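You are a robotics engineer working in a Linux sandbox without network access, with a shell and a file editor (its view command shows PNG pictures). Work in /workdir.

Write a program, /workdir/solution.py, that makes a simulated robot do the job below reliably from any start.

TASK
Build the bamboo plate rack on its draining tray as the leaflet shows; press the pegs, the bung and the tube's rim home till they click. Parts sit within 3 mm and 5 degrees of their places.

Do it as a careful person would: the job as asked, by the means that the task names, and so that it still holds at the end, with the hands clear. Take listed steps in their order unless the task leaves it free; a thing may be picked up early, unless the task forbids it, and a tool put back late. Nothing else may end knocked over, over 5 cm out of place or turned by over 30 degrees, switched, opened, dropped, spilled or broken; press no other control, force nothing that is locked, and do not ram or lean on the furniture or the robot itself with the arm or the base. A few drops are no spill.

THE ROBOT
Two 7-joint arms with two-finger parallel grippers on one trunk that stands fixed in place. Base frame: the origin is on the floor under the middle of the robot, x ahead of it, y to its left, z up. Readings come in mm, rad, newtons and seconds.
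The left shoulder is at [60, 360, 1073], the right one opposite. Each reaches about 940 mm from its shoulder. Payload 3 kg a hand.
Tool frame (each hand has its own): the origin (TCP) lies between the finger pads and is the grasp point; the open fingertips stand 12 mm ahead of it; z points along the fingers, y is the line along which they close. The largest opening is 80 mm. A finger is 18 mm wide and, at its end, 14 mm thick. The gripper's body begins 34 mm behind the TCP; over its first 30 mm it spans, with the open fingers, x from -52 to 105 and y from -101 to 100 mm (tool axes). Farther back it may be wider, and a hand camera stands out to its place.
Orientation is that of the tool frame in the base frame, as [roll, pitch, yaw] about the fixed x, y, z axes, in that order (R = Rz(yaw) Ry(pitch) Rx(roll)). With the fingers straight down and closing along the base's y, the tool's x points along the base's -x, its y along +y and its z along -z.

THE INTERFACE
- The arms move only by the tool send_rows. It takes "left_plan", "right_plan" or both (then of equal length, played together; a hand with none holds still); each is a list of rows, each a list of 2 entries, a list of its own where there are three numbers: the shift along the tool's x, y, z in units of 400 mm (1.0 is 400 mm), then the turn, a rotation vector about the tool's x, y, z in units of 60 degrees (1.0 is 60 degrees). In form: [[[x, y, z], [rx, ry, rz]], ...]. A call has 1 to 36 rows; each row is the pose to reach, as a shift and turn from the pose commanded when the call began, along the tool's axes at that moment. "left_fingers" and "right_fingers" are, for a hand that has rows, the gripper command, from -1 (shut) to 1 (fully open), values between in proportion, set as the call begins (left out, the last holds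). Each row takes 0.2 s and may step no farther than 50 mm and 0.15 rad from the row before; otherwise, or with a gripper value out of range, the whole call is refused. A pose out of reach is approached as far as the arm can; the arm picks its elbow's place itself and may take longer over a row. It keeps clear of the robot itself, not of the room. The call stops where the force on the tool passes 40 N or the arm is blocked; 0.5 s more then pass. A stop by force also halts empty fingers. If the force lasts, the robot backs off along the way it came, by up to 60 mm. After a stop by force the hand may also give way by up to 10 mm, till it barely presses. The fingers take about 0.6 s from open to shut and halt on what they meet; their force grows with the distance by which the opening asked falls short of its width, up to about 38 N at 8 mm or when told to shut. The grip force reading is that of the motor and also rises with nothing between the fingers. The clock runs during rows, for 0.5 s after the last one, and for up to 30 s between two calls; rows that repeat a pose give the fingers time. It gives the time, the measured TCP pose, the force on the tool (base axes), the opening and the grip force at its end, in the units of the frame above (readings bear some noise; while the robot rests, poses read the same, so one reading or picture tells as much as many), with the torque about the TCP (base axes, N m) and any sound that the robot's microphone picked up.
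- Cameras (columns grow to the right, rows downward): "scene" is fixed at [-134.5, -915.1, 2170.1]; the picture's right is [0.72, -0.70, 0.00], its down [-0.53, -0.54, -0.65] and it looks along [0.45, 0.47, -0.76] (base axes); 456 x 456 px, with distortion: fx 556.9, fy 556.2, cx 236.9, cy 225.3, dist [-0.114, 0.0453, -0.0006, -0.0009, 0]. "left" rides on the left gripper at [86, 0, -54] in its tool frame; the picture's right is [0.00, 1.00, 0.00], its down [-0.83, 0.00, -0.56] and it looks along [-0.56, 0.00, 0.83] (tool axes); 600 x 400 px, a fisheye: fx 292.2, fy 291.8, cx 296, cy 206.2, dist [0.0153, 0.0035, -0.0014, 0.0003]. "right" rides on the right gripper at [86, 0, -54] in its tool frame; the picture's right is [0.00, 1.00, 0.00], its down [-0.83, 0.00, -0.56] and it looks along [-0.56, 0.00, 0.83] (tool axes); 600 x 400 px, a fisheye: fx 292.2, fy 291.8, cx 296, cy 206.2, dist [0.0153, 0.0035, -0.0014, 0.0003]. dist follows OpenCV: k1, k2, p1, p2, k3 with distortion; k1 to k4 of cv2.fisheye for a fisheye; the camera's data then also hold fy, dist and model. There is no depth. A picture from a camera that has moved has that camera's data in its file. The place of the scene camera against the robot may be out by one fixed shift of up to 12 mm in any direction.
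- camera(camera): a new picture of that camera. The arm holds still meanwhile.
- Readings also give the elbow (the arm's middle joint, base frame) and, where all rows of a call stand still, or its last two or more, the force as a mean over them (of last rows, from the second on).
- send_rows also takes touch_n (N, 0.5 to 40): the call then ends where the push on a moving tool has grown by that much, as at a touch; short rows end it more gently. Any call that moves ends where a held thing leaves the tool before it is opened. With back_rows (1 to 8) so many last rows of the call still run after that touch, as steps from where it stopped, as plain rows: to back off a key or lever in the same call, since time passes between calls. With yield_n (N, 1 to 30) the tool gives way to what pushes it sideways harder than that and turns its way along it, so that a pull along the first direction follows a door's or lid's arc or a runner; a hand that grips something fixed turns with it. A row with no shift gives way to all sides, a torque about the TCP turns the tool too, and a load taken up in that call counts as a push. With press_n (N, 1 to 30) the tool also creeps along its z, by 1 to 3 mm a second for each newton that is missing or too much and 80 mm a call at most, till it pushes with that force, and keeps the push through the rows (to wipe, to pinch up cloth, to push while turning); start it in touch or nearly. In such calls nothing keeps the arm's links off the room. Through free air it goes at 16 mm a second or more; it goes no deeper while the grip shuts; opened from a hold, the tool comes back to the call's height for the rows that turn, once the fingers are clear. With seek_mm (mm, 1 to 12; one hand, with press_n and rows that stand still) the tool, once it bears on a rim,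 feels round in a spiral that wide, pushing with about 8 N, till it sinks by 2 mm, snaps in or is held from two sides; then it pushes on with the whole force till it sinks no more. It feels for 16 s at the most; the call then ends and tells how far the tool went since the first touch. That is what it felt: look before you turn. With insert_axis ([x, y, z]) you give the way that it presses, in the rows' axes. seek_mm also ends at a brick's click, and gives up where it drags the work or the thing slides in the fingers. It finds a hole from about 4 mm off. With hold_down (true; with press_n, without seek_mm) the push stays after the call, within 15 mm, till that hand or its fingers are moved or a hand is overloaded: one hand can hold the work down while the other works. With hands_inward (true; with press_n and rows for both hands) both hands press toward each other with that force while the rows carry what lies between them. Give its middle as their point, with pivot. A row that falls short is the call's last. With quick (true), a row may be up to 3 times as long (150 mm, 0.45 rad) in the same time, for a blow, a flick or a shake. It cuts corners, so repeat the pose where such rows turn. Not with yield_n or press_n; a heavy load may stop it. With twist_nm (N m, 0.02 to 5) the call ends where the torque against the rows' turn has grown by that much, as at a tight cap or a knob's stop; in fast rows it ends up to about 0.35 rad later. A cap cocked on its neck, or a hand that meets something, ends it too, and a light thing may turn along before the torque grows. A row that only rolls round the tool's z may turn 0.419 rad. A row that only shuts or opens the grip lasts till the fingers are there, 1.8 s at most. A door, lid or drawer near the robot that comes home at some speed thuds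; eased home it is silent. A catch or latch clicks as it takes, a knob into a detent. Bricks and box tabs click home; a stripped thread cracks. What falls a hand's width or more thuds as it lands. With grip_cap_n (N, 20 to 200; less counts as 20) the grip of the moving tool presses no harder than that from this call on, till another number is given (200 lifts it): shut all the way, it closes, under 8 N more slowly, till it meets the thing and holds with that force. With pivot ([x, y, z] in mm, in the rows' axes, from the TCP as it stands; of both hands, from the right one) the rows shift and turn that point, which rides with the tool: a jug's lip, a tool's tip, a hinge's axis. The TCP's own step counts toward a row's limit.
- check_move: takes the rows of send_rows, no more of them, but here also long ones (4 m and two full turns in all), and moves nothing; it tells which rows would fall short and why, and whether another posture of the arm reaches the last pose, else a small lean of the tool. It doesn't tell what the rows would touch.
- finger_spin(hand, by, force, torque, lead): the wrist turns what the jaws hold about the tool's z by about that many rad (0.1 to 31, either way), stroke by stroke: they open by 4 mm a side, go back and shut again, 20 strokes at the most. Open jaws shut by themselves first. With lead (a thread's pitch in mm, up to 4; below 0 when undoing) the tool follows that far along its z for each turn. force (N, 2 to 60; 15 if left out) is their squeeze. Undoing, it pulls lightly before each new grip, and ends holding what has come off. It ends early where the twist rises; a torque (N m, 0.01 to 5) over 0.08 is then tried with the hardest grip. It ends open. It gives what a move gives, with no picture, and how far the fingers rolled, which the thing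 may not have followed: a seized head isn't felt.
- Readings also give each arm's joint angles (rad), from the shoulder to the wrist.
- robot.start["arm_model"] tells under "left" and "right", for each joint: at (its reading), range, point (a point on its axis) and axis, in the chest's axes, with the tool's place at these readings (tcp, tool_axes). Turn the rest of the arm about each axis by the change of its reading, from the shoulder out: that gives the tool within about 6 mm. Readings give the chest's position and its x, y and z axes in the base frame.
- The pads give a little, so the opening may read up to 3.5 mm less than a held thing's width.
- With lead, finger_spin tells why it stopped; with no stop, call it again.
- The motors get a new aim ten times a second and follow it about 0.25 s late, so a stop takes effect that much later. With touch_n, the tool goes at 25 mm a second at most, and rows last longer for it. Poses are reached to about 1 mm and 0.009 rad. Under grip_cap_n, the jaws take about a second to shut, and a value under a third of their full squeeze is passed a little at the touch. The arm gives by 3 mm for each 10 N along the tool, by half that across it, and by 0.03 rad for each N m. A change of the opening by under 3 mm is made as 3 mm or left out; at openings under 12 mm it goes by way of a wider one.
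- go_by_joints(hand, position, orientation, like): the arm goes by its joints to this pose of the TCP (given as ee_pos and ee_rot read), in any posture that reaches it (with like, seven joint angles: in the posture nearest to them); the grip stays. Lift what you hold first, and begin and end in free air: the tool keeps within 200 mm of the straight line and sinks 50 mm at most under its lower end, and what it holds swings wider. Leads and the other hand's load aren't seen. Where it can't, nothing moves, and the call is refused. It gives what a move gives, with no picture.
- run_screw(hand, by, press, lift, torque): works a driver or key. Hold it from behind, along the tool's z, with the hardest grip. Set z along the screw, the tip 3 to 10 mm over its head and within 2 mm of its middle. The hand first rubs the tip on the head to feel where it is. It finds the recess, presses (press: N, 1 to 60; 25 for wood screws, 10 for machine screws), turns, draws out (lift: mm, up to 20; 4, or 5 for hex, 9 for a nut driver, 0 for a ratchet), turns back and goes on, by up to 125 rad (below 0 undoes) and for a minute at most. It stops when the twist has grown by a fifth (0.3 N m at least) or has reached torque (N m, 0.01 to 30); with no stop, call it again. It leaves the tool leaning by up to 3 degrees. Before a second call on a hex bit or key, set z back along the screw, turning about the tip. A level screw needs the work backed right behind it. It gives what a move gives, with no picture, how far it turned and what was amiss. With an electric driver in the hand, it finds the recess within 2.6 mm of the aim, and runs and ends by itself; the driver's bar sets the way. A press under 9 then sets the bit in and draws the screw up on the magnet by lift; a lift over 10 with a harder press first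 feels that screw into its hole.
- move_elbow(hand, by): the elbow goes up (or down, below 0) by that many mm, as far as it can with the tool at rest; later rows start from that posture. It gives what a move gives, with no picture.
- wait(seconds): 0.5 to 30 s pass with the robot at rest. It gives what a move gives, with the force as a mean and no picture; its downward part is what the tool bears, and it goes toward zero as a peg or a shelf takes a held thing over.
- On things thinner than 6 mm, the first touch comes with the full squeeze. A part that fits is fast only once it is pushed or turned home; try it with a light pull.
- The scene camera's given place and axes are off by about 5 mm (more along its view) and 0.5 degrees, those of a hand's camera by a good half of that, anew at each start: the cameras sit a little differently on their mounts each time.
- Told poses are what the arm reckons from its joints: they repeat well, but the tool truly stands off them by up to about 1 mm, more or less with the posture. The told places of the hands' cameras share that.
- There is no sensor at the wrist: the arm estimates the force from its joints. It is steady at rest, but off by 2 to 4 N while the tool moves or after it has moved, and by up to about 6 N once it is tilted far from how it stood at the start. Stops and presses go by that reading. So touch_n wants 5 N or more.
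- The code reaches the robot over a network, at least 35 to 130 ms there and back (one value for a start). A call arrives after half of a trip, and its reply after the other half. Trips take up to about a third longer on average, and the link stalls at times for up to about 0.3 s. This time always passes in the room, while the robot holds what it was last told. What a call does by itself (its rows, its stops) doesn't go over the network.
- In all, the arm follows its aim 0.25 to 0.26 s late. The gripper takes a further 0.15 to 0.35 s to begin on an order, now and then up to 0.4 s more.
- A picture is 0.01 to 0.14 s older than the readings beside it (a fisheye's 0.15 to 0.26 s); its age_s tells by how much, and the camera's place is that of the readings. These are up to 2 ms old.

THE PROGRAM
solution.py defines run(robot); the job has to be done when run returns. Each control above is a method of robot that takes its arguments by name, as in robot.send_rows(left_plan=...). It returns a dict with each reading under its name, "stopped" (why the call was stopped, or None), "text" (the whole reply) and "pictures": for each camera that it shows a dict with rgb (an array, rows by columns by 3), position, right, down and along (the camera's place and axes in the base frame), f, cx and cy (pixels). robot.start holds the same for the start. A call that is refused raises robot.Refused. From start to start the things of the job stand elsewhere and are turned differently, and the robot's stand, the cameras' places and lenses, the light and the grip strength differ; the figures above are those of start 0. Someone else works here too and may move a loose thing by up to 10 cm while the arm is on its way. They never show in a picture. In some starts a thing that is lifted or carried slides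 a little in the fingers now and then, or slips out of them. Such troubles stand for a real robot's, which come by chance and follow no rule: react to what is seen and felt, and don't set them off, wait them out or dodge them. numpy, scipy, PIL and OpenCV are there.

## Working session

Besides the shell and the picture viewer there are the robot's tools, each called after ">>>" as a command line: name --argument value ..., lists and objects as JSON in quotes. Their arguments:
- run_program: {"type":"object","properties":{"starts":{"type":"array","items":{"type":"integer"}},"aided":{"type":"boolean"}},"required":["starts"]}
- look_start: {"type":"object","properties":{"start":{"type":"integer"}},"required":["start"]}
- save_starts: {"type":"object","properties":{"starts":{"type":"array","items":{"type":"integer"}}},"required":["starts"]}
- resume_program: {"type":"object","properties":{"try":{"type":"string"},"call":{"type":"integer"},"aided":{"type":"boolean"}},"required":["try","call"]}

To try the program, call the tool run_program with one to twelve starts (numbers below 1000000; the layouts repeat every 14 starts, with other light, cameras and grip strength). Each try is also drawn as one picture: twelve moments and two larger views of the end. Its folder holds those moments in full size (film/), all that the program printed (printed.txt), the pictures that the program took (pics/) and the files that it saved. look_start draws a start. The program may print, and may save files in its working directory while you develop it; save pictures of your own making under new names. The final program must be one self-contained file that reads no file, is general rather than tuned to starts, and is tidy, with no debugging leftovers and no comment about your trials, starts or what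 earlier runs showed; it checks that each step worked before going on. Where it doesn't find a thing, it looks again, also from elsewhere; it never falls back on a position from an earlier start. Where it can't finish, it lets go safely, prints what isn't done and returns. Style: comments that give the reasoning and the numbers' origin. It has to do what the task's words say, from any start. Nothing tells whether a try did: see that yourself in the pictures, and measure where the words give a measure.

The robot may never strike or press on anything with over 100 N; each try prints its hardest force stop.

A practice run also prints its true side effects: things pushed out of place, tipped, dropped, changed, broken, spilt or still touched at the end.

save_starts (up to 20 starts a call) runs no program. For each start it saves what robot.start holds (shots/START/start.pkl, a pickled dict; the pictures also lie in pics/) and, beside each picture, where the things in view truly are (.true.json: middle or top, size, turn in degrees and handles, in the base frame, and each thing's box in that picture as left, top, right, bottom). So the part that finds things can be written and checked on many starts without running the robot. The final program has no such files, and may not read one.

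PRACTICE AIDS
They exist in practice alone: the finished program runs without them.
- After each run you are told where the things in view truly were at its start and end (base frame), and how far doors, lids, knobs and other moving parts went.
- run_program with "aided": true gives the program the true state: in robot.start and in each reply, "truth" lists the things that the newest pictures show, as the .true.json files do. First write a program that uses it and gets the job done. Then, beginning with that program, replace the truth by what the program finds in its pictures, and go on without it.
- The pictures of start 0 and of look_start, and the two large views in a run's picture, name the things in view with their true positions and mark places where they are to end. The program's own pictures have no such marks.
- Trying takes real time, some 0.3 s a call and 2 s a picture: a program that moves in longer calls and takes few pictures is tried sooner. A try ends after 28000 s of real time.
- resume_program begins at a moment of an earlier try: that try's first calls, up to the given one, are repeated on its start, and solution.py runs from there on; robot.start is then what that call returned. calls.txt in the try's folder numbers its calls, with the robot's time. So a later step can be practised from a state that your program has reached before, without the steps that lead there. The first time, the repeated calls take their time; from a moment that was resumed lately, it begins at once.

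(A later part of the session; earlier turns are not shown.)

```bash
cd /workdir && wc -l src/*.py && cat tmp/t_dots.py && cat src/c_trace.py
```

```text
   375 src/a_shapes.py
   307 src/b_vision.py
   172 src/c_search.py
   141 src/c_trace.py
   197 src/d_arm.py
   424 src/e_plan.py
   679 src/f_job.py
  2295 total
from dev import *
def spots(picture, sieve, scene, shift=(0,0,0)):
    facing = unit(picture.eye - sieve.middle) @ sieve.pose[:3, 2]
    face = np.c_[flat_grid(14, 14), np.full(29 ** 2, SIEVE_HEIGHT * (facing > 0))]
    points = apply(sieve.pose, face)+shift
    pixels = picture.project(points)
    hidden = cast(picture.eye, picture.rays(pixels), solids_of([picture.hand] + [t for t in scene if t is not sieve]))[0]
    shown = picture.shows(pixels) & (hidden > np.linalg.norm(points - picture.eye, axis=1))
    bright = picture.looks[..., 0]
    v=sample(bright - cv2.GaussianBlur(bright, (0, 0), 2.5), [pixels[shown]]) if shown.any() else np.zeros(1)
    return facing, 292/np.linalg.norm(picture.eye - sieve.middle), shown.mean(), np.median(np.abs(v))
for run in sys.argv[1:]:
    S=shots(run)
    for i,s in enumerate(S):
        if s.what=='found' and s.kind=='sieve':
            sieve=[t for t in s.scene if t.kind=='sieve'][0]
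            print(run,'  '.join('f%.2f r%.2f s%.2f %.3f (%.3f)'%(*spots(p,sieve,s.scene),spots(p,sieve,s.scene,(-60,0,-9))[3]) for p in S[:i] if p.what=='round' and p.number>s.number-12))


# ----------------------------------------------------------------------------
# Tracing a part that has fallen, however it lies. What the known things don't explain in
# several pictures outlines it in space; the edge fit then tells which way up it is.
# ----------------------------------------------------------------------------

COLOURS = {"bung": "orange", "rim": "white", "sieve": "grey"}  # all else is wood
MAY_LOOK = {"wood": (WOOD, BROWN, HOLE, ORANGE), "orange": (ORANGE,), "white": (WHITE, STEEL), "grey": (WHITE, STEEL)}
RANDOM = np.random.default_rng(0)


def evidence(picture, colour, scene, table):
    """At half size: up to 1 where a part of this colour shows, -1 where none can be; and the known things' distance."""
    masks = colour_masks(picture)
    rows, columns = np.indices(picture.rgb.shape[:2])[:, ::2, ::2]
    rays = picture.rays(np.stack([columns, rows], axis=-1).astype(float))
    distance, look = (values.reshape(rows.shape) for values in cast(picture.eye, rays.reshape(-1, 3), solids_of(scene)))
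    ground = picture.eye + rays * ((TABLE_Z - picture.eye[2]) / np.minimum(rays[..., 2:], -1e-3))
    look[(look == TABLE) & (inside(table, ground) < 8)] = UNKNOWN
    explained = ndimage.binary_dilation(np.isin(MATERIAL[look], MAY_LOOK[colour] + (UNKNOWN,)), iterations=2)
    # On its own colour, a part shows only by shading where the known surface should be even.
    depth = np.minimum(distance, 2000.0)
    even = ((ndimage.maximum_filter(look, 5) == ndimage.minimum_filter(look, 5)) & (look != UNKNOWN)
            & (ndimage.maximum_filter(np.abs(ndimage.laplace(depth)), 3) < 2))
    shading = ramp(ndimage.morphological_gradient(picture.looks[::2, ::2, 0], 3), 0.06, 0.2) * even
    share = masks[colour][::2, ::2]
    score = np.where(explained, np.maximum(share, shading) * (1 + shading), 2 * share) - 1
    return score.astype(np.float32), depth.astype(np.float32)


class Trace:
    """The evidence for a part in each cell of the space over an area, up to 150 mm high."""

    def __init__(self, pictures, kind, scene, table, area):
        self.kind, self.shape = kind, SHAPES[kind]
        limits = np.array([*area, (TABLE_Z, TABLE_Z + 150)])
        self.corner, self.cell = limits[:, 0], np.cbrt(np.prod(np.diff(limits)) / 1e6)  # a million cells
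        axes = [np.arange(low + self.cell / 2, high, self.cell, dtype=np.float32) for low, high in limits]
        self.points = np.stack(np.meshgrid(*axes, indexing="ij"), axis=-1)
        total, count = np.zeros((2, *self.points.shape[:3]), np.float32)
        for picture in pictures:
            score, depth = evidence(picture, COLOURS.get(kind, "wood"), scene, table)
            for index, points in enumerate(self.points):
                pixels = picture.project(points)
                shown = (picture.shows(pixels) & (sample(picture.masks["seen"], pixels) > 0.99)
                         & (np.linalg.norm(points - picture.eye, axis=-1) < sample(depth, pixels / 2) + 3))
                total[index] += shown * sample(score, pixels / 2)
                count[index] += shown
        self.grid = total / np.maximum(count, 3)
        body = RANDOM.uniform(self.shape.low, self.shape.high, (4000, 3))
        depth = distance_to(Thing(kind, np.eye(4)), body)
        self.body = body[(-3 < depth) & (depth < -0.5)][:200] - self.shape.middle

    def scores(self, middles, turns):
        points = self.body @ turns.as_matrix().transpose(0, 2, 1) + middles[:, None]
        cells = np.floor((points - self.corner) / self.cell).astype(int) + 1
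        cells = np.clip(cells, 0, np.add(self.grid.shape, 1))
        return np.pad(self.grid, 1, constant_values=-1)[tuple(cells.transpose(2, 0, 1))].mean(axis=1)

    def take_best(self, count=3000):
        """The best score and pose, by breeding from the best of many; that place is then struck out."""
        blurred = ndimage.uniform_filter(np.maximum(self.grid, 0) ** 3, max(2, int(8 / self.cell))).ravel().clip(1e-9)
        middles = self.points.reshape(-1, 3)[RANDOM.choice(blurred.size, count, p=blurred / blurred.sum(dtype=float))]
        # Most things come to rest standing or lying, a few leaning.
        leans = RANDOM.choice([0, 30], count, p=[0.7, 0.3]) * RANDOM.normal(size=count)
        pitches = RANDOM.choice([0, 90], count) + leans
        turns = Rotation.from_euler("ZY", np.c_[RANDOM.uniform(0, 360, count), pitches], degrees=True)
        scores = self.scores(middles, turns)
        for spread in np.geomspace(0.3 * self.shape.radius + 2, 1.0, 12):
            best = np.argsort(-scores)[:count // 15]
            parents = np.resize(best, count)
            sizes = spread * RANDOM.random((count, 1)) * (np.arange(count) >= len(best))[:, None]
            middles = middles[parents] + sizes * RANDOM.normal(size=(count, 3))
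            turns = Rotation.from_rotvec(sizes / self.shape.radius * RANDOM.normal(size=(count, 3))) * turns[parents]
            scores = self.scores(middles, turns)
        best = scores.argmax()
        pose = from_twist(np.r_[middles[best], turns[best].as_rotvec()]) @ pose_of(-self.shape.middle)
        near = np.linalg.norm(self.points - middles[best], axis=-1) < self.shape.radius + 5
        apart = distance_to(Thing(self.kind, pose), self.points[near]) >= 5
        self.grid[near] = np.minimum(self.grid[near], apart)
        return scores[best], pose


def ends_of(kind):
    """The turns that put either end up; the tube and the sieve are taken to be the right way up."""
    return (0,) if kind in ("tube", "sieve") else (0, 180)


def alike_poses(kind, pose):
    """The poses that fill much the same space: a bar's rolls, either end up, and the turns of the rim's bar."""
    shape = SHAPES[kind]
    axis, middle = pose[:3, :3] @ AXES[kind], apply(pose, shape.middle)
    axis *= np.copysign(1, axis[2])
    heading, slope = np.degrees(np.arctan2(axis[1], axis[0])), np.degrees(np.arcsin(min(axis[2], 1)))
    if kind in BARS:
        turns = [pose_of(pitch=-slope, roll=roll) for roll in range(0, 360, 30)]
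    else:
        turns = [pose_of(pitch=90 - slope + flip) @ pose_of(yaw=yaw)
                 for flip in ends_of(kind) for yaw in (range(0, 180, 30) if kind == "rim" else (0,))]
    poses = [pose_of(middle, heading) @ turn @ pose_of(-shape.middle) for turn in turns]
    if kind == "sieve":  # views from above hardly tell how a disc leans; on the tray's wall it is by some 20 degrees
        poses += [rested(kind, pose_of(middle, yaw, 20) @ pose_of(-shape.middle)) for yaw in range(0, 360, 60)]
    return poses


def squared(thing):
    """The thing's pose, turned the least way to stand or lie level."""
    up = thing.pose[2, :3]
    sides = np.vstack([np.eye(3), -np.eye(3)] if thing.kind in BARS else [UP, -UP, unit(up * [1, 1, 0])])
    side = thing.pose[:3, :3] @ sides[(sides @ up).argmax()]
    turn = Rotation.align_vectors([UP], [side])[0].as_rotvec()
    return turned(thing.pose, from_twist(np.r_[0, 0, 0, turn]), thing.middle)


def locate(pictures, part, scene, table, centre):
    """Move a part to where the pictures show it within 180 mm of centre; tells whether they do."""
    def free():
        return [Unknown(part, 4.0, 8.0, pose_of(part.middle))] + [swaying(picture) for picture in pictures]

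    def level():
        return [lying_flat(part, 4.0, 8.0)] + [swaying(picture) for picture in pictures]

    others, before = [thing for thing in scene if part not in thing.lineage()], part.pose
    trace = Trace(pictures, part.kind, others, table, centre[:2, None] + np.array(both(180.0)))
    for _ in range(3):
        score, pose = trace.take_best()
        note("   trace", part.kind, score, apply(pose, part.shape.middle), pose[:3, :3] @ AXES[part.kind])
        if score < 0.05:
            break
        guesses = [Guess(alike, free, (9, 5, 3), 0) for alike in alike_poses(part.kind, pose)]
        best_fit(pictures, part, scene, guesses, plain_only=False)
        # Where it fits as well lying level on the table or the tray's floor, that gives its height better.
        ends = [turned(np.eye(4), pose_of(pitch=flip), part.shape.middle) for flip in ends_of(part.kind)]
        guesses = [Guess(rested(part.kind, squared(part) @ end, TABLE_Z + floor), level, (4, 3), 0)
                   for end in ends for floor in (0, TRAY_FLOOR)]
        guesses += [Guess(part.pose, free, (3,), 0.06), Guess(before, level, (4, 3), -0.02)]
        if best_fit(pictures, part, scene, guesses, plain_only=False) > 0.45:
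            return True
    part.pose = before
    return False
```

```bash
cd /workdir && cat src/a_shapes.py
```

```text
"""Builds the bamboo plate rack on its draining tray, in the order of the leaflet.

Every part is a known shape, which is found in the hand cameras' pictures and fitted to the edges there. A planner
picks the hand and the hold with which a part can be both taken and put in. The part is then aimed by sight, let into
its seat by touch, and checked by its click, its height or a picture. If a part has been moved, or slips out of the
fingers, it is looked for again, righted if need be, and taken anew.
"""

import contextlib
import copy
import functools
import itertools
from collections import Counter, namedtuple

import cv2
import numpy as np
from scipy import ndimage
from scipy.spatial.transform import Rotation

# ----------------------------------------------------------------------------
# Poses: 4 x 4 matrices, in mm; angles in degrees unless a name says otherwise.
# ----------------------------------------------------------------------------

UP = np.array([0.0, 0.0, 1.0])


def pose_of(position=(0, 0, 0), yaw=0.0, pitch=0.0, roll=0.0):
    pose = np.eye(4)
    pose[:3, :3] = Rotation.from_euler("ZYX", [yaw, pitch, roll], degrees=True).as_matrix()
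    pose[:3, 3] = position
    return pose


def inverse(pose):
    result = np.eye(4)
    result[:3, :3] = pose[:3, :3].T
    result[:3, 3] = -pose[:3, :3].T @ pose[:3, 3]
    return result


def apply(pose, points):
    return np.asarray(points, float) @ pose[:3, :3].T + pose[:3, 3]


def shifted(pose, by):
    result = pose.copy()
    result[..., :3, 3] += by
    return result


def raised(pose, by):
    return shifted(pose, by * UP)


def from_twist(twist):
    """Pose from a shift (mm) and a rotation vector (rad)."""
    pose = np.eye(4)
    pose[:3, :3] = Rotation.from_rotvec(twist[3:]).as_matrix()
    pose[:3, 3] = twist[:3]
    return pose


def to_twist(pose):
    return np.r_[pose[:3, 3], Rotation.from_matrix(pose[:3, :3]).as_rotvec()]


def turned(pose, turn, about):
    """The pose after a turn (a pose at the origin) about a point."""
    return pose_of(about) @ turn @ pose_of(-np.asarray(about)) @ pose


def yaw_of(pose):
    return np.degrees(np.arctan2(pose[1, 0], pose[0, 0]))


def apply_all(poses, points):
    """The points at each of many poses."""
    return points @ np.swapaxes(poses[..., :3, :3], -1, -2) + poses[..., None, :3, 3]


def wrapped(angle, period=360.0):
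    return (angle + period / 2) % period - period / 2


def unit(vectors):
    return vectors / np.maximum(np.linalg.norm(vectors, axis=-1, keepdims=True), 1e-12)


# ----------------------------------------------------------------------------
# Shapes. Each is a few boxes and upright cylinders, with its origin in the middle
# of its underside. The sizes were measured in rectified hand-camera pictures.
# ----------------------------------------------------------------------------

# How surfaces look beside the table's green: log brightness, log R/G and log G/B.
# Taking them relative to the table removes exposure and colour cast.
TABLE, WHITE_TOP, WHITE, WOOD_TOP, WOOD, BROWN_TOP, BROWN, ORANGE, STEEL_TOP, STEEL, HOLE, UNKNOWN = range(12)
LOOKS = np.array([
    [0.0, 0.0, 0.0], [1.15, 0.19, -0.19], [0.8, 0.19, -0.19], [0.35, 0.45, 0.32], [-0.1, 0.47, 0.40],
    [0.15, 0.50, 0.15], [-0.35, 0.50, 0.20], [0.25, 0.85, 0.60], [0.6, 0.15, -0.22], [-0.4, 0.08, -0.1],
    [-1.0, 0.35, 0.10], [0.0, 0.0, 0.0]])
MATERIAL = np.array([TABLE, WHITE, WHITE, WOOD, WOOD, BROWN, BROWN, ORANGE, STEEL, STEEL, HOLE, UNKNOWN])

# half holds a box's half sizes, or a cylinder's radius, bore radius and half height.
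Solid = namedtuple("Solid", "is_round centre half top side")


def box(xs, ys, zs, top=UNKNOWN, side=UNKNOWN):
    low, high = np.sort(np.array([xs, ys, zs], float), axis=1).T
    return Solid(False, (low + high) / 2, (high - low) / 2, top, side)


def cylinder(radius, zs, top, side, at=(0, 0), bore=0.0):
    centre = np.array([at[0], at[1], (zs[0] + zs[1]) / 2])
    return Solid(True, centre, np.array([radius, bore, (zs[1] - zs[0]) / 2]), top, side)


def both(half):
    return -half, half


def spaced(length, step):
    """Evenly spaced offsets from the middle of a length, clear of its ends."""
    count = max(1, int(length / step))
    return (np.arange(count) + 0.5) * length / count - length / 2


class Shape:
    """Solids, with points along their edges to look for in pictures."""

    def __init__(self, solids, step=3.0):
        self.solids, self.step = solids, step
        points, tangents = [], []
        for solid in solids:
            if solid.is_round:
                radius, bore, height = solid.half
                for r, z in itertools.product((radius, bore) if bore else (radius,), both(height)):
                    angles = spaced(2 * np.pi, min(step / r, 0.4))
                    ring = np.c_[np.cos(angles), np.sin(angles), 0 * angles]
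                    points.append(solid.centre + r * ring + z * UP)
                    tangents.append(np.cross(UP, ring))
                continue
            for axis, a, b in itertools.product(range(3), (-1, 1), (-1, 1)):
                along = np.eye(3)[axis]
                corner = np.insert([a, b], axis, 0) * solid.half
                offsets = spaced(2 * solid.half[axis], step)
                points.append(solid.centre + corner + offsets[:, None] * along)
                tangents.append(np.tile(along, (len(offsets), 1)))
        self.points, self.tangents = np.vstack(points), np.vstack(tangents)
        self.low, self.high = self.points.min(axis=0), self.points.max(axis=0)
        self.middle = (self.low + self.high) / 2
        self.radius = np.linalg.norm(self.points - self.middle, axis=1).max()

    def edges_from(self, eye):
        """The fixed edges plus the outlines of the cylinders as seen from eye."""
        points, tangents = [self.points], [self.tangents]
        for solid in self.solids:
            toward, radius = (eye - solid.centre)[:2], solid.half[0]
            distance = np.linalg.norm(toward)
            if solid.is_round and solid.half[2] > 2 and distance > 1.2 * radius:
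                heights = spaced(2 * solid.half[2], self.step)
                for sign in (-1, 1):
                    angle = np.arctan2(toward[1], toward[0]) + sign * np.arccos(radius / distance)
                    foot = solid.centre + radius * np.array([np.cos(angle), np.sin(angle), 0])
                    points.append(foot + heights[:, None] * UP)
                    tangents.append(np.tile(UP, (len(heights), 1)))
        return np.vstack(points), np.vstack(tangents)


TABLE_Z = 740.0

# The tray's x runs toward the end with the socket; the socket lies on its +y side.
TRAY_HALF = (165.0, 95.0)
TRAY_FLOOR, TRAY_WALL = 3.5, 12.0
FOOT_XS, BRACKET_TOP = (-134.0, 58.0), 9.0
RAIL_X, RAIL_YS = -38.0, (38.0, -38.0)
SOCKET_AT, SOCKET_TOP = (122.0, 34.0), 22.5
BOSS_AT, BOSS_TOP = (122.0, -52.0), 11.0
FOOT_NOTCH_FLOOR, FOOT_HEIGHT = 16.0, 24.0
RAIL_NOTCH, RAIL_HEIGHT = 6.0, 22.0
HOLE_XS = (-72.0, -36.0, 0.0, 36.0, 72.0)
TENON, PEG_HEIGHT = 11.5, 79.5
BUNG_STEM, BUNG_HEIGHT = 8.0, 20.0
SIEVE_HEIGHT, TUBE_HEIGHT = 9.0, 105.0
RIM_SKIRT, RIM_HEIGHT = 9.0, 12.0
HOLDER_HEIGHT, PEG_IN_HOLDER = 15.0, 4.0  # the second is the height of a peg's lower end
HOLDER_HOLES = [(x, y) for x in (-88.0, -44.0, 0.0, 44.0, 88.0) for y in (-22.0, 22.0)]

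# Where the leaflet puts the parts: pegs on their rail, the rim on the tube, all others on the tray.
SEATS = {"bung": [pose_of((*BOSS_AT, BOSS_TOP - BUNG_STEM))],
         "foot": [pose_of((x, 0, TRAY_FLOOR), 90) for x in FOOT_XS],
         "rail": [pose_of((RAIL_X, y, TRAY_FLOOR + FOOT_NOTCH_FLOOR - RAIL_NOTCH)) for y in RAIL_YS],
         "peg": [pose_of((x, 0, RAIL_HEIGHT - TENON)) for x in HOLE_XS],
         "sieve": [pose_of((*SOCKET_AT, TRAY_FLOOR))],
         "tube": [pose_of((*SOCKET_AT, TRAY_FLOOR + SIEVE_HEIGHT))],
         "rim": [pose_of((0, 0, TUBE_HEIGHT - RIM_SKIRT))]}


def hole_at(at, radius, z):
    return cylinder(radius, (z, z + 0.02), HOLE, HOLE, at)


def tray_shape():
    (x, y), corner, wall = TRAY_HALF, 12.0, 3.0
    high = (0, TRAY_WALL)
    solids = [box(both(x - wall), both(y - wall), (0, TRAY_FLOOR), WHITE, WHITE),
              cylinder(31, (0, SOCKET_TOP), WHITE_TOP, WHITE, SOCKET_AT, bore=27.6),
              cylinder(10.7, (0, BOSS_TOP), WHITE_TOP, WHITE, BOSS_AT), hole_at(BOSS_AT, 6.15, BOSS_TOP)]
    for sign in (-1, 1):
        solids.append(box(both(x - corner), (sign * y, sign * (y - wall)), high, WHITE_TOP, WHITE))
        solids.append(box((sign * x, sign * (x - wall)), both(y - corner), high, WHITE_TOP, WHITE))
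        for other in (-1, 1):
            solids.append(cylinder(corner, high, UNKNOWN, UNKNOWN, (sign * (x - corner), other * (y - corner))))
        for at in FOOT_XS:
            for xs, ys in (((-13.6, -10.8), (55, 78)), ((10.8, 13.6), (55, 78)), (both(13.6), (75.7, 78.7))):
                solids.append(box(at + np.array(xs), sign * np.array(ys), (0, BRACKET_TOP), WHITE_TOP, WHITE))
    return Shape(solids, step=4.0)


def leaflet_shape():
    """A 450 mm wide card that leans back by 42 degrees, as steps that enclose it; its x points back."""
    return Shape([box((0.9 * z - 3, 200), both(228), (z, z + 20)) for z in range(0, 220, 20)], step=20.0)


SHAPES = {
    "tray": tray_shape(),
    "leaflet": leaflet_shape(),
    "foot": Shape([box(both(75), both(10), (0, FOOT_NOTCH_FLOOR), WOOD_TOP, WOOD)]
                  + [box(xs, both(10), (FOOT_NOTCH_FLOOR, FOOT_HEIGHT), WOOD_TOP, WOOD)
                     for xs in ((-75, -49.8), both(26.2), (49.8, 75))], step=2.5),
    "rail": Shape([box(both(113), both(11), (RAIL_NOTCH, RAIL_HEIGHT), WOOD_TOP, WOOD)]
                  + [box(xs, both(11), (0, RAIL_NOTCH), WOOD_TOP, WOOD)
                     for xs in ((-113, -107), both(85), (107, 113))]
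                  + [hole_at((x, 0), 4.86, RAIL_HEIGHT) for x in HOLE_XS]),
    "peg": Shape([cylinder(4.5, (0, TENON), WOOD, WOOD), cylinder(6.5, (TENON, PEG_HEIGHT - 3), WOOD, WOOD),
                  cylinder(5.0, (PEG_HEIGHT - 3, PEG_HEIGHT - 1), WOOD_TOP, WOOD_TOP)], step=2.0),
    "bung": Shape([cylinder(5.6, (0, BUNG_STEM), ORANGE, ORANGE),
                   cylinder(10.5, (BUNG_STEM, BUNG_HEIGHT), ORANGE, ORANGE)], step=1.5),
    "sieve": Shape([cylinder(27, (0, SIEVE_HEIGHT), STEEL_TOP, STEEL)], step=2.0),
    "tube": Shape([cylinder(27, (0, TUBE_HEIGHT), WOOD_TOP, WOOD, bore=23.5)], step=2.5),
    "rim": Shape([cylinder(29.8, (RIM_SKIRT, RIM_HEIGHT), WHITE_TOP, WHITE, bore=23),
                  cylinder(29.8, (0, RIM_SKIRT), WHITE, WHITE, bore=27.4),
                  box(both(23), both(1.6), (RIM_SKIRT, RIM_HEIGHT), WHITE_TOP, WHITE)], step=2.0),
    "holder": Shape([box(both(106), both(38), (0, HOLDER_HEIGHT), BROWN_TOP, BROWN)]
                    + [hole_at(at, 5.0, HOLDER_HEIGHT) for at in HOLDER_HOLES]),
}


BARS = ("foot", "rail")
# The parts look the same from both ends, or from all sides, so it is only this axis and its roll that matter.
AXES = {kind: np.eye(3)[0 if kind in BARS else 2] for kind in SHAPES}


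class Thing:
    """A shape at a pose. One that is held, or sits in another thing, rides along with that parent."""

    def __init__(self, kind, pose, shape=None, parent=None):
        self.kind, self.shape, self.parent = kind, shape or SHAPES[kind], parent
        self.pose = pose

    @property
    def base(self):
        return np.eye(4) if self.parent is None else self.parent.pose

    @property
    def pose(self):
        return self.base @ self.local

    @pose.setter
    def pose(self, pose):
        self.local = inverse(self.base) @ pose

    @property
    def middle(self):
        return apply(self.pose, self.shape.middle)

    @property
    def points(self):
        return apply(self.pose, self.shape.points)

    def attach(self, parent):
        pose, self.parent = self.pose, parent
        self.pose = pose

    def lineage(self):
        """The thing and the things that it rides on."""
        return [self] + (self.parent.lineage() if isinstance(self.parent, Thing) else [])


def rested(kind, pose, on=TABLE_Z):
    """The pose, raised or lowered till the part's lowest point is at this height."""
    return raised(pose, on - apply(pose, SHAPES[kind].points)[:, 2].min())


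def solids_of(things):
    """All solids of these things as arrays, with the index of the thing they belong to."""
    rows = [(index, thing.pose, solid) for index, thing in enumerate(things) for solid in thing.shape.solids]
    return dict(owner=np.array([index for index, _, _ in rows]),
                axes=np.array([pose[:3, :3] for _, pose, _ in rows]),
                centre=np.array([apply(pose, solid.centre) for _, pose, solid in rows]),
                **{name: np.array([getattr(solid, name) for _, _, solid in rows])
                   for name in ("is_round", "half", "top", "side")})


def slab(start, step, half):
    """Where rays enter and leave the space between -half and half."""
    step = np.where(np.abs(step) < 1e-9, 1e-9, step)
    first, second = (-half - start) / step, (half - start) / step
    return np.minimum(first, second), np.maximum(first, second)


def pipe(start, step, radius):
    """Where rays enter and leave an endless upright cylinder."""
    a = step[..., 0] ** 2 + step[..., 1] ** 2 + 1e-12
    b = (start[..., 0] * step[..., 0] + start[..., 1] * step[..., 1]) / a
    square = b * b - (start[..., 0] ** 2 + start[..., 1] ** 2 - radius ** 2) / a
    root = np.sqrt(np.maximum(square, 0))
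    return np.where(square > 0, -b - root, np.inf), np.where(square > 0, root - b, -np.inf)


def cast(eye, rays, solids):
    """Distance and look of what each ray meets first; the table where it meets no solid."""
    distance, look = np.full(len(rays), np.inf), np.full(len(rays), TABLE)
    for index, (axes, centre, half) in enumerate(zip(solids["axes"], solids["centre"], solids["half"])):
        offset, size = centre - eye, np.linalg.norm(half)
        near = np.flatnonzero(rays @ offset > np.sqrt(max(offset @ offset - size * size, 0)) - 1e-6
                              if offset @ offset > size * size else np.ones(len(rays), bool))
        if not len(near):
            continue
        start, step = -offset @ axes, rays[near] @ axes
        faces, leave = slab(start, step, half)
        if solids["is_round"][index]:
            wall, out = pipe(start, step, half[0])
            enter, leave = np.maximum(faces[:, 2], wall), np.minimum(leave[:, 2], out)
            if half[1] > 0:
                bore_in, bore_out = pipe(start, step, half[1])
                enter = np.where((bore_in < enter) & (enter < bore_out), bore_out, enter)
        else:
            enter, leave = faces.max(axis=1), leave.min(axis=1)
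        hit = (enter < leave) & (enter > 0) & (enter < distance[near])
        on_top = enter == faces[:, np.abs(axes[2]).argmax()]
        distance[near[hit]] = enter[hit]
        look[near[hit]] = np.where(on_top[hit], solids["top"][index], solids["side"][index])
    return distance, look


def distance_to(thing, points):
    """Signed distance of points from a thing's surface."""
    local = apply(inverse(thing.pose), points)
    nearest = np.full(local.shape[:-1], np.inf)
    for solid in thing.shape.solids:
        offset = np.abs(local - solid.centre)
        if solid.is_round:
            radius = np.hypot(offset[..., 0], offset[..., 1])
            across = radius - solid.half[0]
            if solid.half[1] > 0:
                across = np.maximum(across, solid.half[1] - radius)
            beyond = np.stack([across, offset[..., 2] - solid.half[2]], axis=-1)
        else:
            beyond = offset - solid.half
        distance = np.linalg.norm(np.maximum(beyond, 0), axis=-1) + np.minimum(beyond.max(axis=-1), 0)
        nearest = np.minimum(nearest, distance)
    return nearest


def clearance(points, radii, things, enough=30.0):
    """The least room between balls (..., n, 3) and things, counted up to enough."""
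    room = np.full(points.shape[:-1], enough)
    radii = np.broadcast_to(radii, room.shape)
    for thing in things:
        local = apply(inverse(thing.pose), points)
        beyond = np.maximum(thing.shape.low - local, local - thing.shape.high).max(axis=-1)
        near = beyond - radii < room.min(axis=-1, keepdims=True)
        if near.any():
            room[near] = np.minimum(room[near], distance_to(thing, points[near]) - radii[near])
    return room.min(axis=-1)
```

```bash
cd /workdir && cat src/f_job.py | sed -n 1,345p
```

```text
# ----------------------------------------------------------------------------
# The job.
# ----------------------------------------------------------------------------

COUNTS = {"tube": 1, "holder": 1, "rail": 2, "foot": 2, "bung": 1, "rim": 1, "sieve": 1}
PRESSED = ("bung", "peg", "rim")
HEADROOM = 18.0  # over all things on a way; a part may slide some 10 mm down in the fingers
MOST_MOVES, MOST_TROUBLES = 16, 6  # for one part; righting it alone may take four moves


def note(*words):
    pass


def miss_of(pose, goal):
    """Shift (mm) and turn (degrees) from a pose to its goal, in the goal's axes."""
    twist = to_twist(inverse(goal) @ pose)
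    return twist[:3], np.degrees(twist[3:])


def strays_by(part, seat):
    """How far a part's edges lie from where they would in the seat, whichever way round it fits."""
    return np.abs(distance_to(seat, part.points) - distance_to(part, part.points)).max()


class Job:
    def __init__(self, robot):
        self.link = Link(robot)
        self.arms = [Arm(self.link, side) for side in ("left", "right")]
        self.scene, self.table = [], None
        self.tray, self.tray_origin = None, None
        self.working = None  # the arm that is not parked
        self.load = None  # the part in its fingers
        self.load_gap, self.hold = None, None  # their gap, and the tool in the part's frame, as known without a picture
        self.felt_slide = False
        self.vouched_for = None  # a thing that was doubted, and then found where it was taken to be
        self.columns = {}  # of each peg in the holder
        self.clicked, self.fitted = set(), []

    def all_but(self, *things):
        return [thing for thing in self.scene if not set(things) & set(thing.lineage())]

    # -- moving about ---------------------------------------------------------

    def room_on(self, arm, way):
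        """The least room that the hand and its load have at each of these poses."""
        points, way, things = hand_points(round(arm.gap)), np.array(way), self.all_but(self.load)
        if self.load:
            points = np.vstack([points, apply(self.load.local, self.load.shape.points[::4])])
        world = apply_all(way, points)
        return np.min([clearance(world, 0, things), clearance(arm.posture(way)[3], WRIST_RADIUS, things),
                       world[..., 2].min(axis=1) - TABLE_Z], axis=0)

    def cleared(self, arm, way):
        """The poses, kept within reach and raised where they would pass too near to anything."""
        for _ in range(30):
            way = [arm.within_reach(tool) for tool in way]
            lack = HEADROOM - self.room_on(arm, way)
            if lack.max() <= 0:
                break
            lifts = ndimage.maximum_filter1d(np.where(lack > 0, lack + 5, 0), 3)
            way = [raised(tool, lift) for tool, lift in zip(way, lifts)]
        return way

    def carrying_way(self, arm, start, goal):
        """A load goes low, round tall things rather than over them, and well inside the table's edge."""
        low, ways = min(start[2, 3], goal[2, 3]), []
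        aside = unit(np.cross(UP, (goal - start)[:3, 3]))
        for bulge in (0, -70, 70, -140, 140, -220, 220):
            way = [start] + arm.line(start, goal, step=20 / (1 + abs(bulge) / 250))
            way = [raised(shifted(tool, bulge * np.sin(angle) * aside), (low - tool[2, 3]) * (0 < angle < np.pi))
                   for tool, angle in zip(way, np.linspace(0, np.pi, len(way)))]
            way = np.array(self.cleared(arm, way))
            way[:, 2, 3] = ndimage.grey_closing(way[:, 2, 3], 7, mode="nearest")  # no short dips
            middles = (way @ self.load.local @ pose_of(self.load.shape.middle))[:, :3, 3]
            risks = 50 + way[:, 2, 3] - low + 5 * np.maximum(70 - inside(self.table, middles), 0)
            ways.append((np.linalg.norm(np.diff(middles[:, :2], axis=0), axis=1) @ risks[1:], list(way)))
            if risks.max() < 90 and not bulge:
                break
        return min(ways, key=lambda entry: entry[0])[1]

    def engage(self, arm):
        """One hand works at a time."""
        if self.working not in (None, arm):
            self.park(self.working)
        self.working = arm

    def travel(self, arm, goal, opening=None):
        """Up, across and down."""
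        self.engage(arm)
        start = arm.aim
        if self.load:
            # The first stretch is slow and straight up, out of whatever the part stands in.
            lifted = raised(start, np.clip(HEADROOM - self.room_on(arm, [start])[0], 0, HEADROOM))
            way = arm.line(start, lifted, 6) + arm.through([lifted] + self.carrying_way(arm, lifted, goal) + [goal], 24)
        else:
            stops = [start, goal]
            # Turning a tilted hand sweeps the wrist past its straight posture, where the joints run to their ends.
            if abs(arm.angles(goal)[0] - arm.angles(start)[0]) > 45:
                stops[1:1] = [tool_pose(tool[:3, 3], arm.angles(tool)[0]) for tool in stops]
            way = [start] + arm.through(stops, 40)
            if np.linalg.norm((goal - start)[:2, 3]) > 60:  # over everything, wherever it may have been moved to
                way = [raised(tool, max(TABLE_Z + 150 - tool[2, 3], 0)) for tool in way]
            way = self.cleared(arm, way)
            way = arm.line(start, way[0], 25) + arm.through(way, 45) + arm.line(way[-1], goal, 25)
        self.go(arm, way, opening=opening, settle=2)

    def feel(self, arm, way, **options):
        """A move that may end early, at a touch; tells why it did."""
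        stopped = arm.follow(way, **options)
        if self.load and arm.gap < self.load_gap - 5:
            part, self.load = self.load, None
            part.attach(None)
            part.pose = rested(part.kind, part.pose)
            note("SLIPPED", part.kind, part.middle)
            raise Trouble(f"the {part.kind} slipped out of the fingers")
        return stopped

    def go(self, arm, way, **options):
        """A move that has to arrive."""
        stopped = self.feel(arm, way, **options)
        shift, turn = miss_of(arm.tool, way[-1])
        if stopped:
            raise Trouble(stopped)
        if np.linalg.norm(shift) > 6 or np.linalg.norm(turn) > 3:
            arm.fell_short = True
            raise Trouble("the arm fell short of its way")

    def seek(self, arm, width):
        """Bear down lightly and feel round in a spiral this wide, till the tool sinks."""
        self.feel(arm, [arm.aim], settle=3, seek_mm=width, press_n=8, insert_axis=list(-arm.tool[2, :3]))

    def rise(self, arm, by, step=23):
        self.feel(arm, arm.line(arm.aim, raised(arm.aim, by), step), settle=2)

    def park(self, arm):
        """High over the table's end: clear of the other arm, and far enough out not to fold over the shoulder."""
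        spot = tool_pose((660, arm.sign * 500, 990), 0)
        if arm.twisted:  # it may be unable to turn the hand, so it goes there as it is
            self.engage(arm)
            self.rise(arm, (spot - arm.aim)[2, 3])
            self.feel(arm, arm.line(arm.aim, shifted(arm.aim, (spot - arm.aim)[:3, 3])))
            arm.untwist(spot)
        else:
            self.travel(arm, spot)
        self.working = None

    # -- looking --------------------------------------------------------------

    def overview(self, shift, close_up):
        """Pictures of the whole table from above and, with close_up, of its middle from three sides."""
        views = [(720, 470, 1010, -180, 34), (720, 260, 1010, -180, 34), (690, 50, 1010, -180, 34)]
        views += [(720, 40, 880, yaw, 0) for yaw in (-180, -90, 0)] * close_up
        pictures = []
        for arm, (x, y, z, yaw, tilt) in itertools.product(self.arms, views):
            view = tool_pose((x + shift[0], arm.sign * (y + shift[1]), z), arm.sign * yaw, tilt)
            self.travel(arm, self.cleared(arm, [view])[0], FULL_OPENING)
            pictures.append(arm.picture())
        return pictures

    def survey(self):
        """Find everything and calibrate the cameras; if something is missing, look again from elsewhere."""
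        for arm in self.arms:
            self.park(arm)
        for shift in ((0, 0), (-70, 70), (30, -50)):
            missing = self.take_stock(self.overview(shift, close_up=True))
            if not missing:
                return
            self.scene = []
        raise Trouble(f"the {missing} is nowhere to be seen")

    def take_stock(self, pictures):
        """Build the scene from the pictures; returns the kind of the first thing that they don't show."""
        self.tray = Thing("tray", np.eye(4))
        self.scene = [self.tray]
        if not search(pictures, self.tray, self.scene, candidates=2):
            return "tray"
        self.calibrate(pictures, (10, 6, 4, 3))
        self.table = find_table(pictures)
        self.scene += filter(None, [find_leaflet(pictures)])
        for kind, count in COUNTS.items():
            for _ in range(count):
                thing = Thing(kind, np.eye(4))
                self.scene.append(thing)
                for index, at in enumerate(HOLDER_HOLES if kind == "holder" else []):
                    self.scene.append(Thing("peg", pose_of((*at, PEG_IN_HOLDER)), parent=thing))
                    self.columns[self.scene[-1]] = index // 2
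                if not search(pictures, thing, self.scene, self.table):
                    return kind
        self.calibrate(pictures, (4, 3, 2.5))
        self.tray_origin = self.tray.middle
        note("surveyed", "all", pictures[-1])
        return None

    def calibrate(self, pictures, reaches):
        things = [lying_flat(thing) for thing in self.scene if thing.parent is None and thing.kind != "leaflet"]
        mounts = [Unknown(arm.mount, (3, 3, 5), 0.4, np.eye(4)) for arm in self.arms]
        fit(pictures, things + mounts + [swaying(picture) for picture in pictures], self.scene, reaches)

    def refit(self, pictures, thing):
        """Fit a thing at rest, with all that sits in it, to near pictures; tells whether it is there.

        It is first taken to be where it was: a wide search can lock on to shading in a poorly seen direction.
        """
        before = thing.pose
        guesses = [Guess(before, lambda: [lying_flat(thing, 1.5, 0.7)], (9, 5, 3), 0),
                   Guess(before, lambda: [lying_flat(thing, 10, 10)], (24, 12, 6, 3), 0.1)]
        # A thing that lies against another shows poorly, so less will do once a look from all sides has vouched for it.
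        least = 0.25 if thing is self.vouched_for else 0.5
        there = best_fit(pictures, thing, self.scene, guesses, enough=0.8, within=2.0) >= least
        if not there:
            thing.pose = before
        note("refit", thing.kind, there, miss_of(thing.pose, before), pictures[-1])
        return there

    def still_there(self, arm, thing):
        """A near look before a grasp, at the thing and at those that the hand might run into."""
        picture, expected, base = arm.picture(), thing.middle, thing.lineage()[-1]
        if not self.refit([picture], base) or np.linalg.norm(thing.middle - expected) > 6:
            raise Trouble(f"the {base.kind} is not where it was", base)
        for other in self.all_but(base, self.tray, self.vouched_for):
            if other.kind in BARS + ("tube", "holder") and is_gone(picture, other, self.scene):
                raise Trouble(f"the {other.kind} is not where it was", other)

    def look_round(self, centre):
        """Four pictures of a place, with the camera looking straight down from 260 mm and from four sides."""
        arm = self.working if abs(centre[1]) < 150 else self.arms[int(centre[1] < 0)]
        pictures = []
        for dx, dy in ((10, 0), (-70, 120), (-160, 0), (-70, -120)):
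            spot = (centre[0] + dx, centre[1] + dy, TABLE_Z + 170)
            view = tool_pose(spot, arm.heading(spot) + 180, 34)  # tilted in the arm's plane, or the arm would twist
            self.travel(arm, self.cleared(arm, [view])[0], FULL_OPENING)
            pictures.append(arm.picture())
            note("round", "view", pictures[-1])
        return pictures

    def find_in(self, pictures, thing, centre):
        if thing.kind not in GRIPS:
            return search(pictures, thing, self.scene, self.table)
        place = Thing(thing.kind, thing.pose, parent=thing.parent)
        if not locate(pictures, thing, self.scene, self.table, centre):
            return False
        if thing.parent and strays_by(thing, place) < 2.5:
            thing.pose = place.pose
        else:
            thing.attach(None)
        return True

    def find_again(self, thing):
        """Find a thing anew, and whatever near it may have been knocked; failing that, search the whole table."""
        centre = expected = thing.middle
        for last_try in (False, True):
            pictures = self.look_round(centre)
            near = [other for other in self.all_but(thing) if other.parent is None and other.kind != "leaflet"
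                    and distance_to(other, centre) < 80]
            lost = [other for other in near if not self.refit(pictures, other)] + [thing]
            # The largest first, or a foot might be taken for a part of a rail. Till then the rest explain nothing.
            lost.sort(key=lambda other: -other.shape.radius)
            scene, found = self.scene, set()
            for index, other in enumerate(lost):
                self.scene = [entry for entry in scene if not set(lost[index + 1:]) & set(entry.lineage())]
                if self.find_in(pictures, other, centre):
                    found.add(other)
            self.scene = scene
            note("found", thing.kind, [(other.kind, other in found) for other in lost], thing.middle, thing.pose[2, :3], pictures[-1])
            if thing in found:
                self.vouched_for = thing if np.linalg.norm(thing.middle - expected) < 4 else None
                return
            if last_try:
                raise Trouble(f"the {thing.kind} is nowhere to be seen")
            pictures = self.overview((0, 0), close_up=False)
            if thing.kind in GRIPS:
                _, pose = Trace(pictures, thing.kind, self.all_but(thing), self.table, AREA).take_best()
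                centre = apply(pose, thing.shape.middle)
            elif search(pictures, thing, self.scene, self.table):
                centre = thing.middle

    def refit_load(self, picture):
        """Fit the held part, which may have slid down in the fingers and swung about the pads as it did."""
        part, tool = self.load, picture.tool
        # Small parts show too little of that: a guess would fit by chance. A peg's slide is felt instead.
        large = part.kind in BARS + ("tube", "rim")
        slides = (0, 5, 10, 15) if large else (0,)
        swings = (0, -6, 6, -12, 12) if large or (part.kind == "peg" and self.felt_slide) else (0,)
        play = 2.0 if part.kind in BARS or self.felt_slide else 1.0
        guesses = [Guess(raised(tool @ pose_of(pitch=swing) @ inverse(self.hold), -slide),
                         lambda: [pinched(part, tool, play), swaying(picture)], (8, 4, 3),
                         0.04 * (bool(slide) + bool(swing)))
                   for slide in slides for swing in swings]
        share = best_fit([picture], part, self.scene, guesses, enough=0.8 if part.kind in BARS else np.inf)
        note("held", part.kind, share, miss_of(part.pose, guesses[0].pose), picture)
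        if share < 0.5:  # a guess can fit that well by chance
            part.pose = guesses[0].pose

    def sight(self, picture, seat):
        """Fit the held part and its seat in one picture, so that the camera's errors cancel."""
        part = self.load
        before = part.pose, seat.pose  # dev
        loose = (2.0, 2.0, 2.0) if part.kind in BARS else (2.0, 2.0, 0.3)
        unknowns = [swaying(picture), Unknown(part, loose, 1.0, pose_of(part.pose[:3, 3]))]
        unknowns += [lying_flat(thing, 1.0, 0.5) for thing in seat.lineage()[1:]]
        fit([picture], unknowns, self.scene, (8, 4, 3, 2.5))
        note("sight", part.kind, miss_of(part.pose, before[0]), miss_of(seat.pose, before[1]),
             agreement([picture], part, self.scene), agreement([picture], self.tray, self.scene), picture)

    def looks_seated(self, arm, part):
        """Whether a picture shows a part in the place where it was let go; if so, its pose is refined."""
        picture, place = arm.picture(), part.local.copy()
        self.refit([picture], self.tray)
        unknowns = [swaying(picture), lying_flat(self.tray, 3, 2), lying_flat(part, 1.5, 1, 1.5, 1.5)]
        fit([picture], unknowns, self.scene, (6, 3, 2.5))
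        share, seen = agreement([picture], part, self.scene)[0], inverse(place) @ part.local
        off = np.linalg.norm(apply(seen, part.shape.points) - part.shape.points, axis=1).max()
        note("placed", part.kind, off, miss_of(part.local, place), share, picture)
        seated = share >= 0.35 and off <= 4
        part.local = place @ pose_of((*seen[:2, 3], 0), yaw_of(seen)) if seated else place
        return seated

    # -- handling -------------------------------------------------------------

    def grasp(self, arm, tool, width):
        self.go(arm, arm.line(arm.aim, raised(tool, 32), step=10))
        self.feel(arm, arm.line(arm.aim, tool, step=4), touch_n=10)
        if np.linalg.norm((arm.tool - tool)[:3, 3]) > 3:
            raise Trouble("something is in the way of the fingers")
        arm.set_fingers(0)
        note("gripped", arm.gap, miss_of(arm.tool, tool))
        if not width - 3.5 < arm.gap < width + 2:  # the pads give by up to 3.5 mm
            arm.set_fingers(min(width + 16, FULL_OPENING))
            raise Trouble("the fingers did not close on what they should")

    def take(self, part, plan):
        arm = plan.arm
        if arm.twisted:
            self.park(arm)
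        with arm.trying(part.pose @ plan.pick @ plan.hold) as tool:
            self.travel(arm, raised(tool, LOOK_HEIGHT), plan.width + GRIPS[part.kind].play)
            self.still_there(arm, part)
            self.grasp(arm, part.pose @ plan.pick @ plan.hold, plan.width)
        part.pose = part.pose @ plan.pick
        part.attach(arm)
        self.load, self.load_gap, self.hold, self.felt_slide = part, arm.gap, inverse(part.local), False
```

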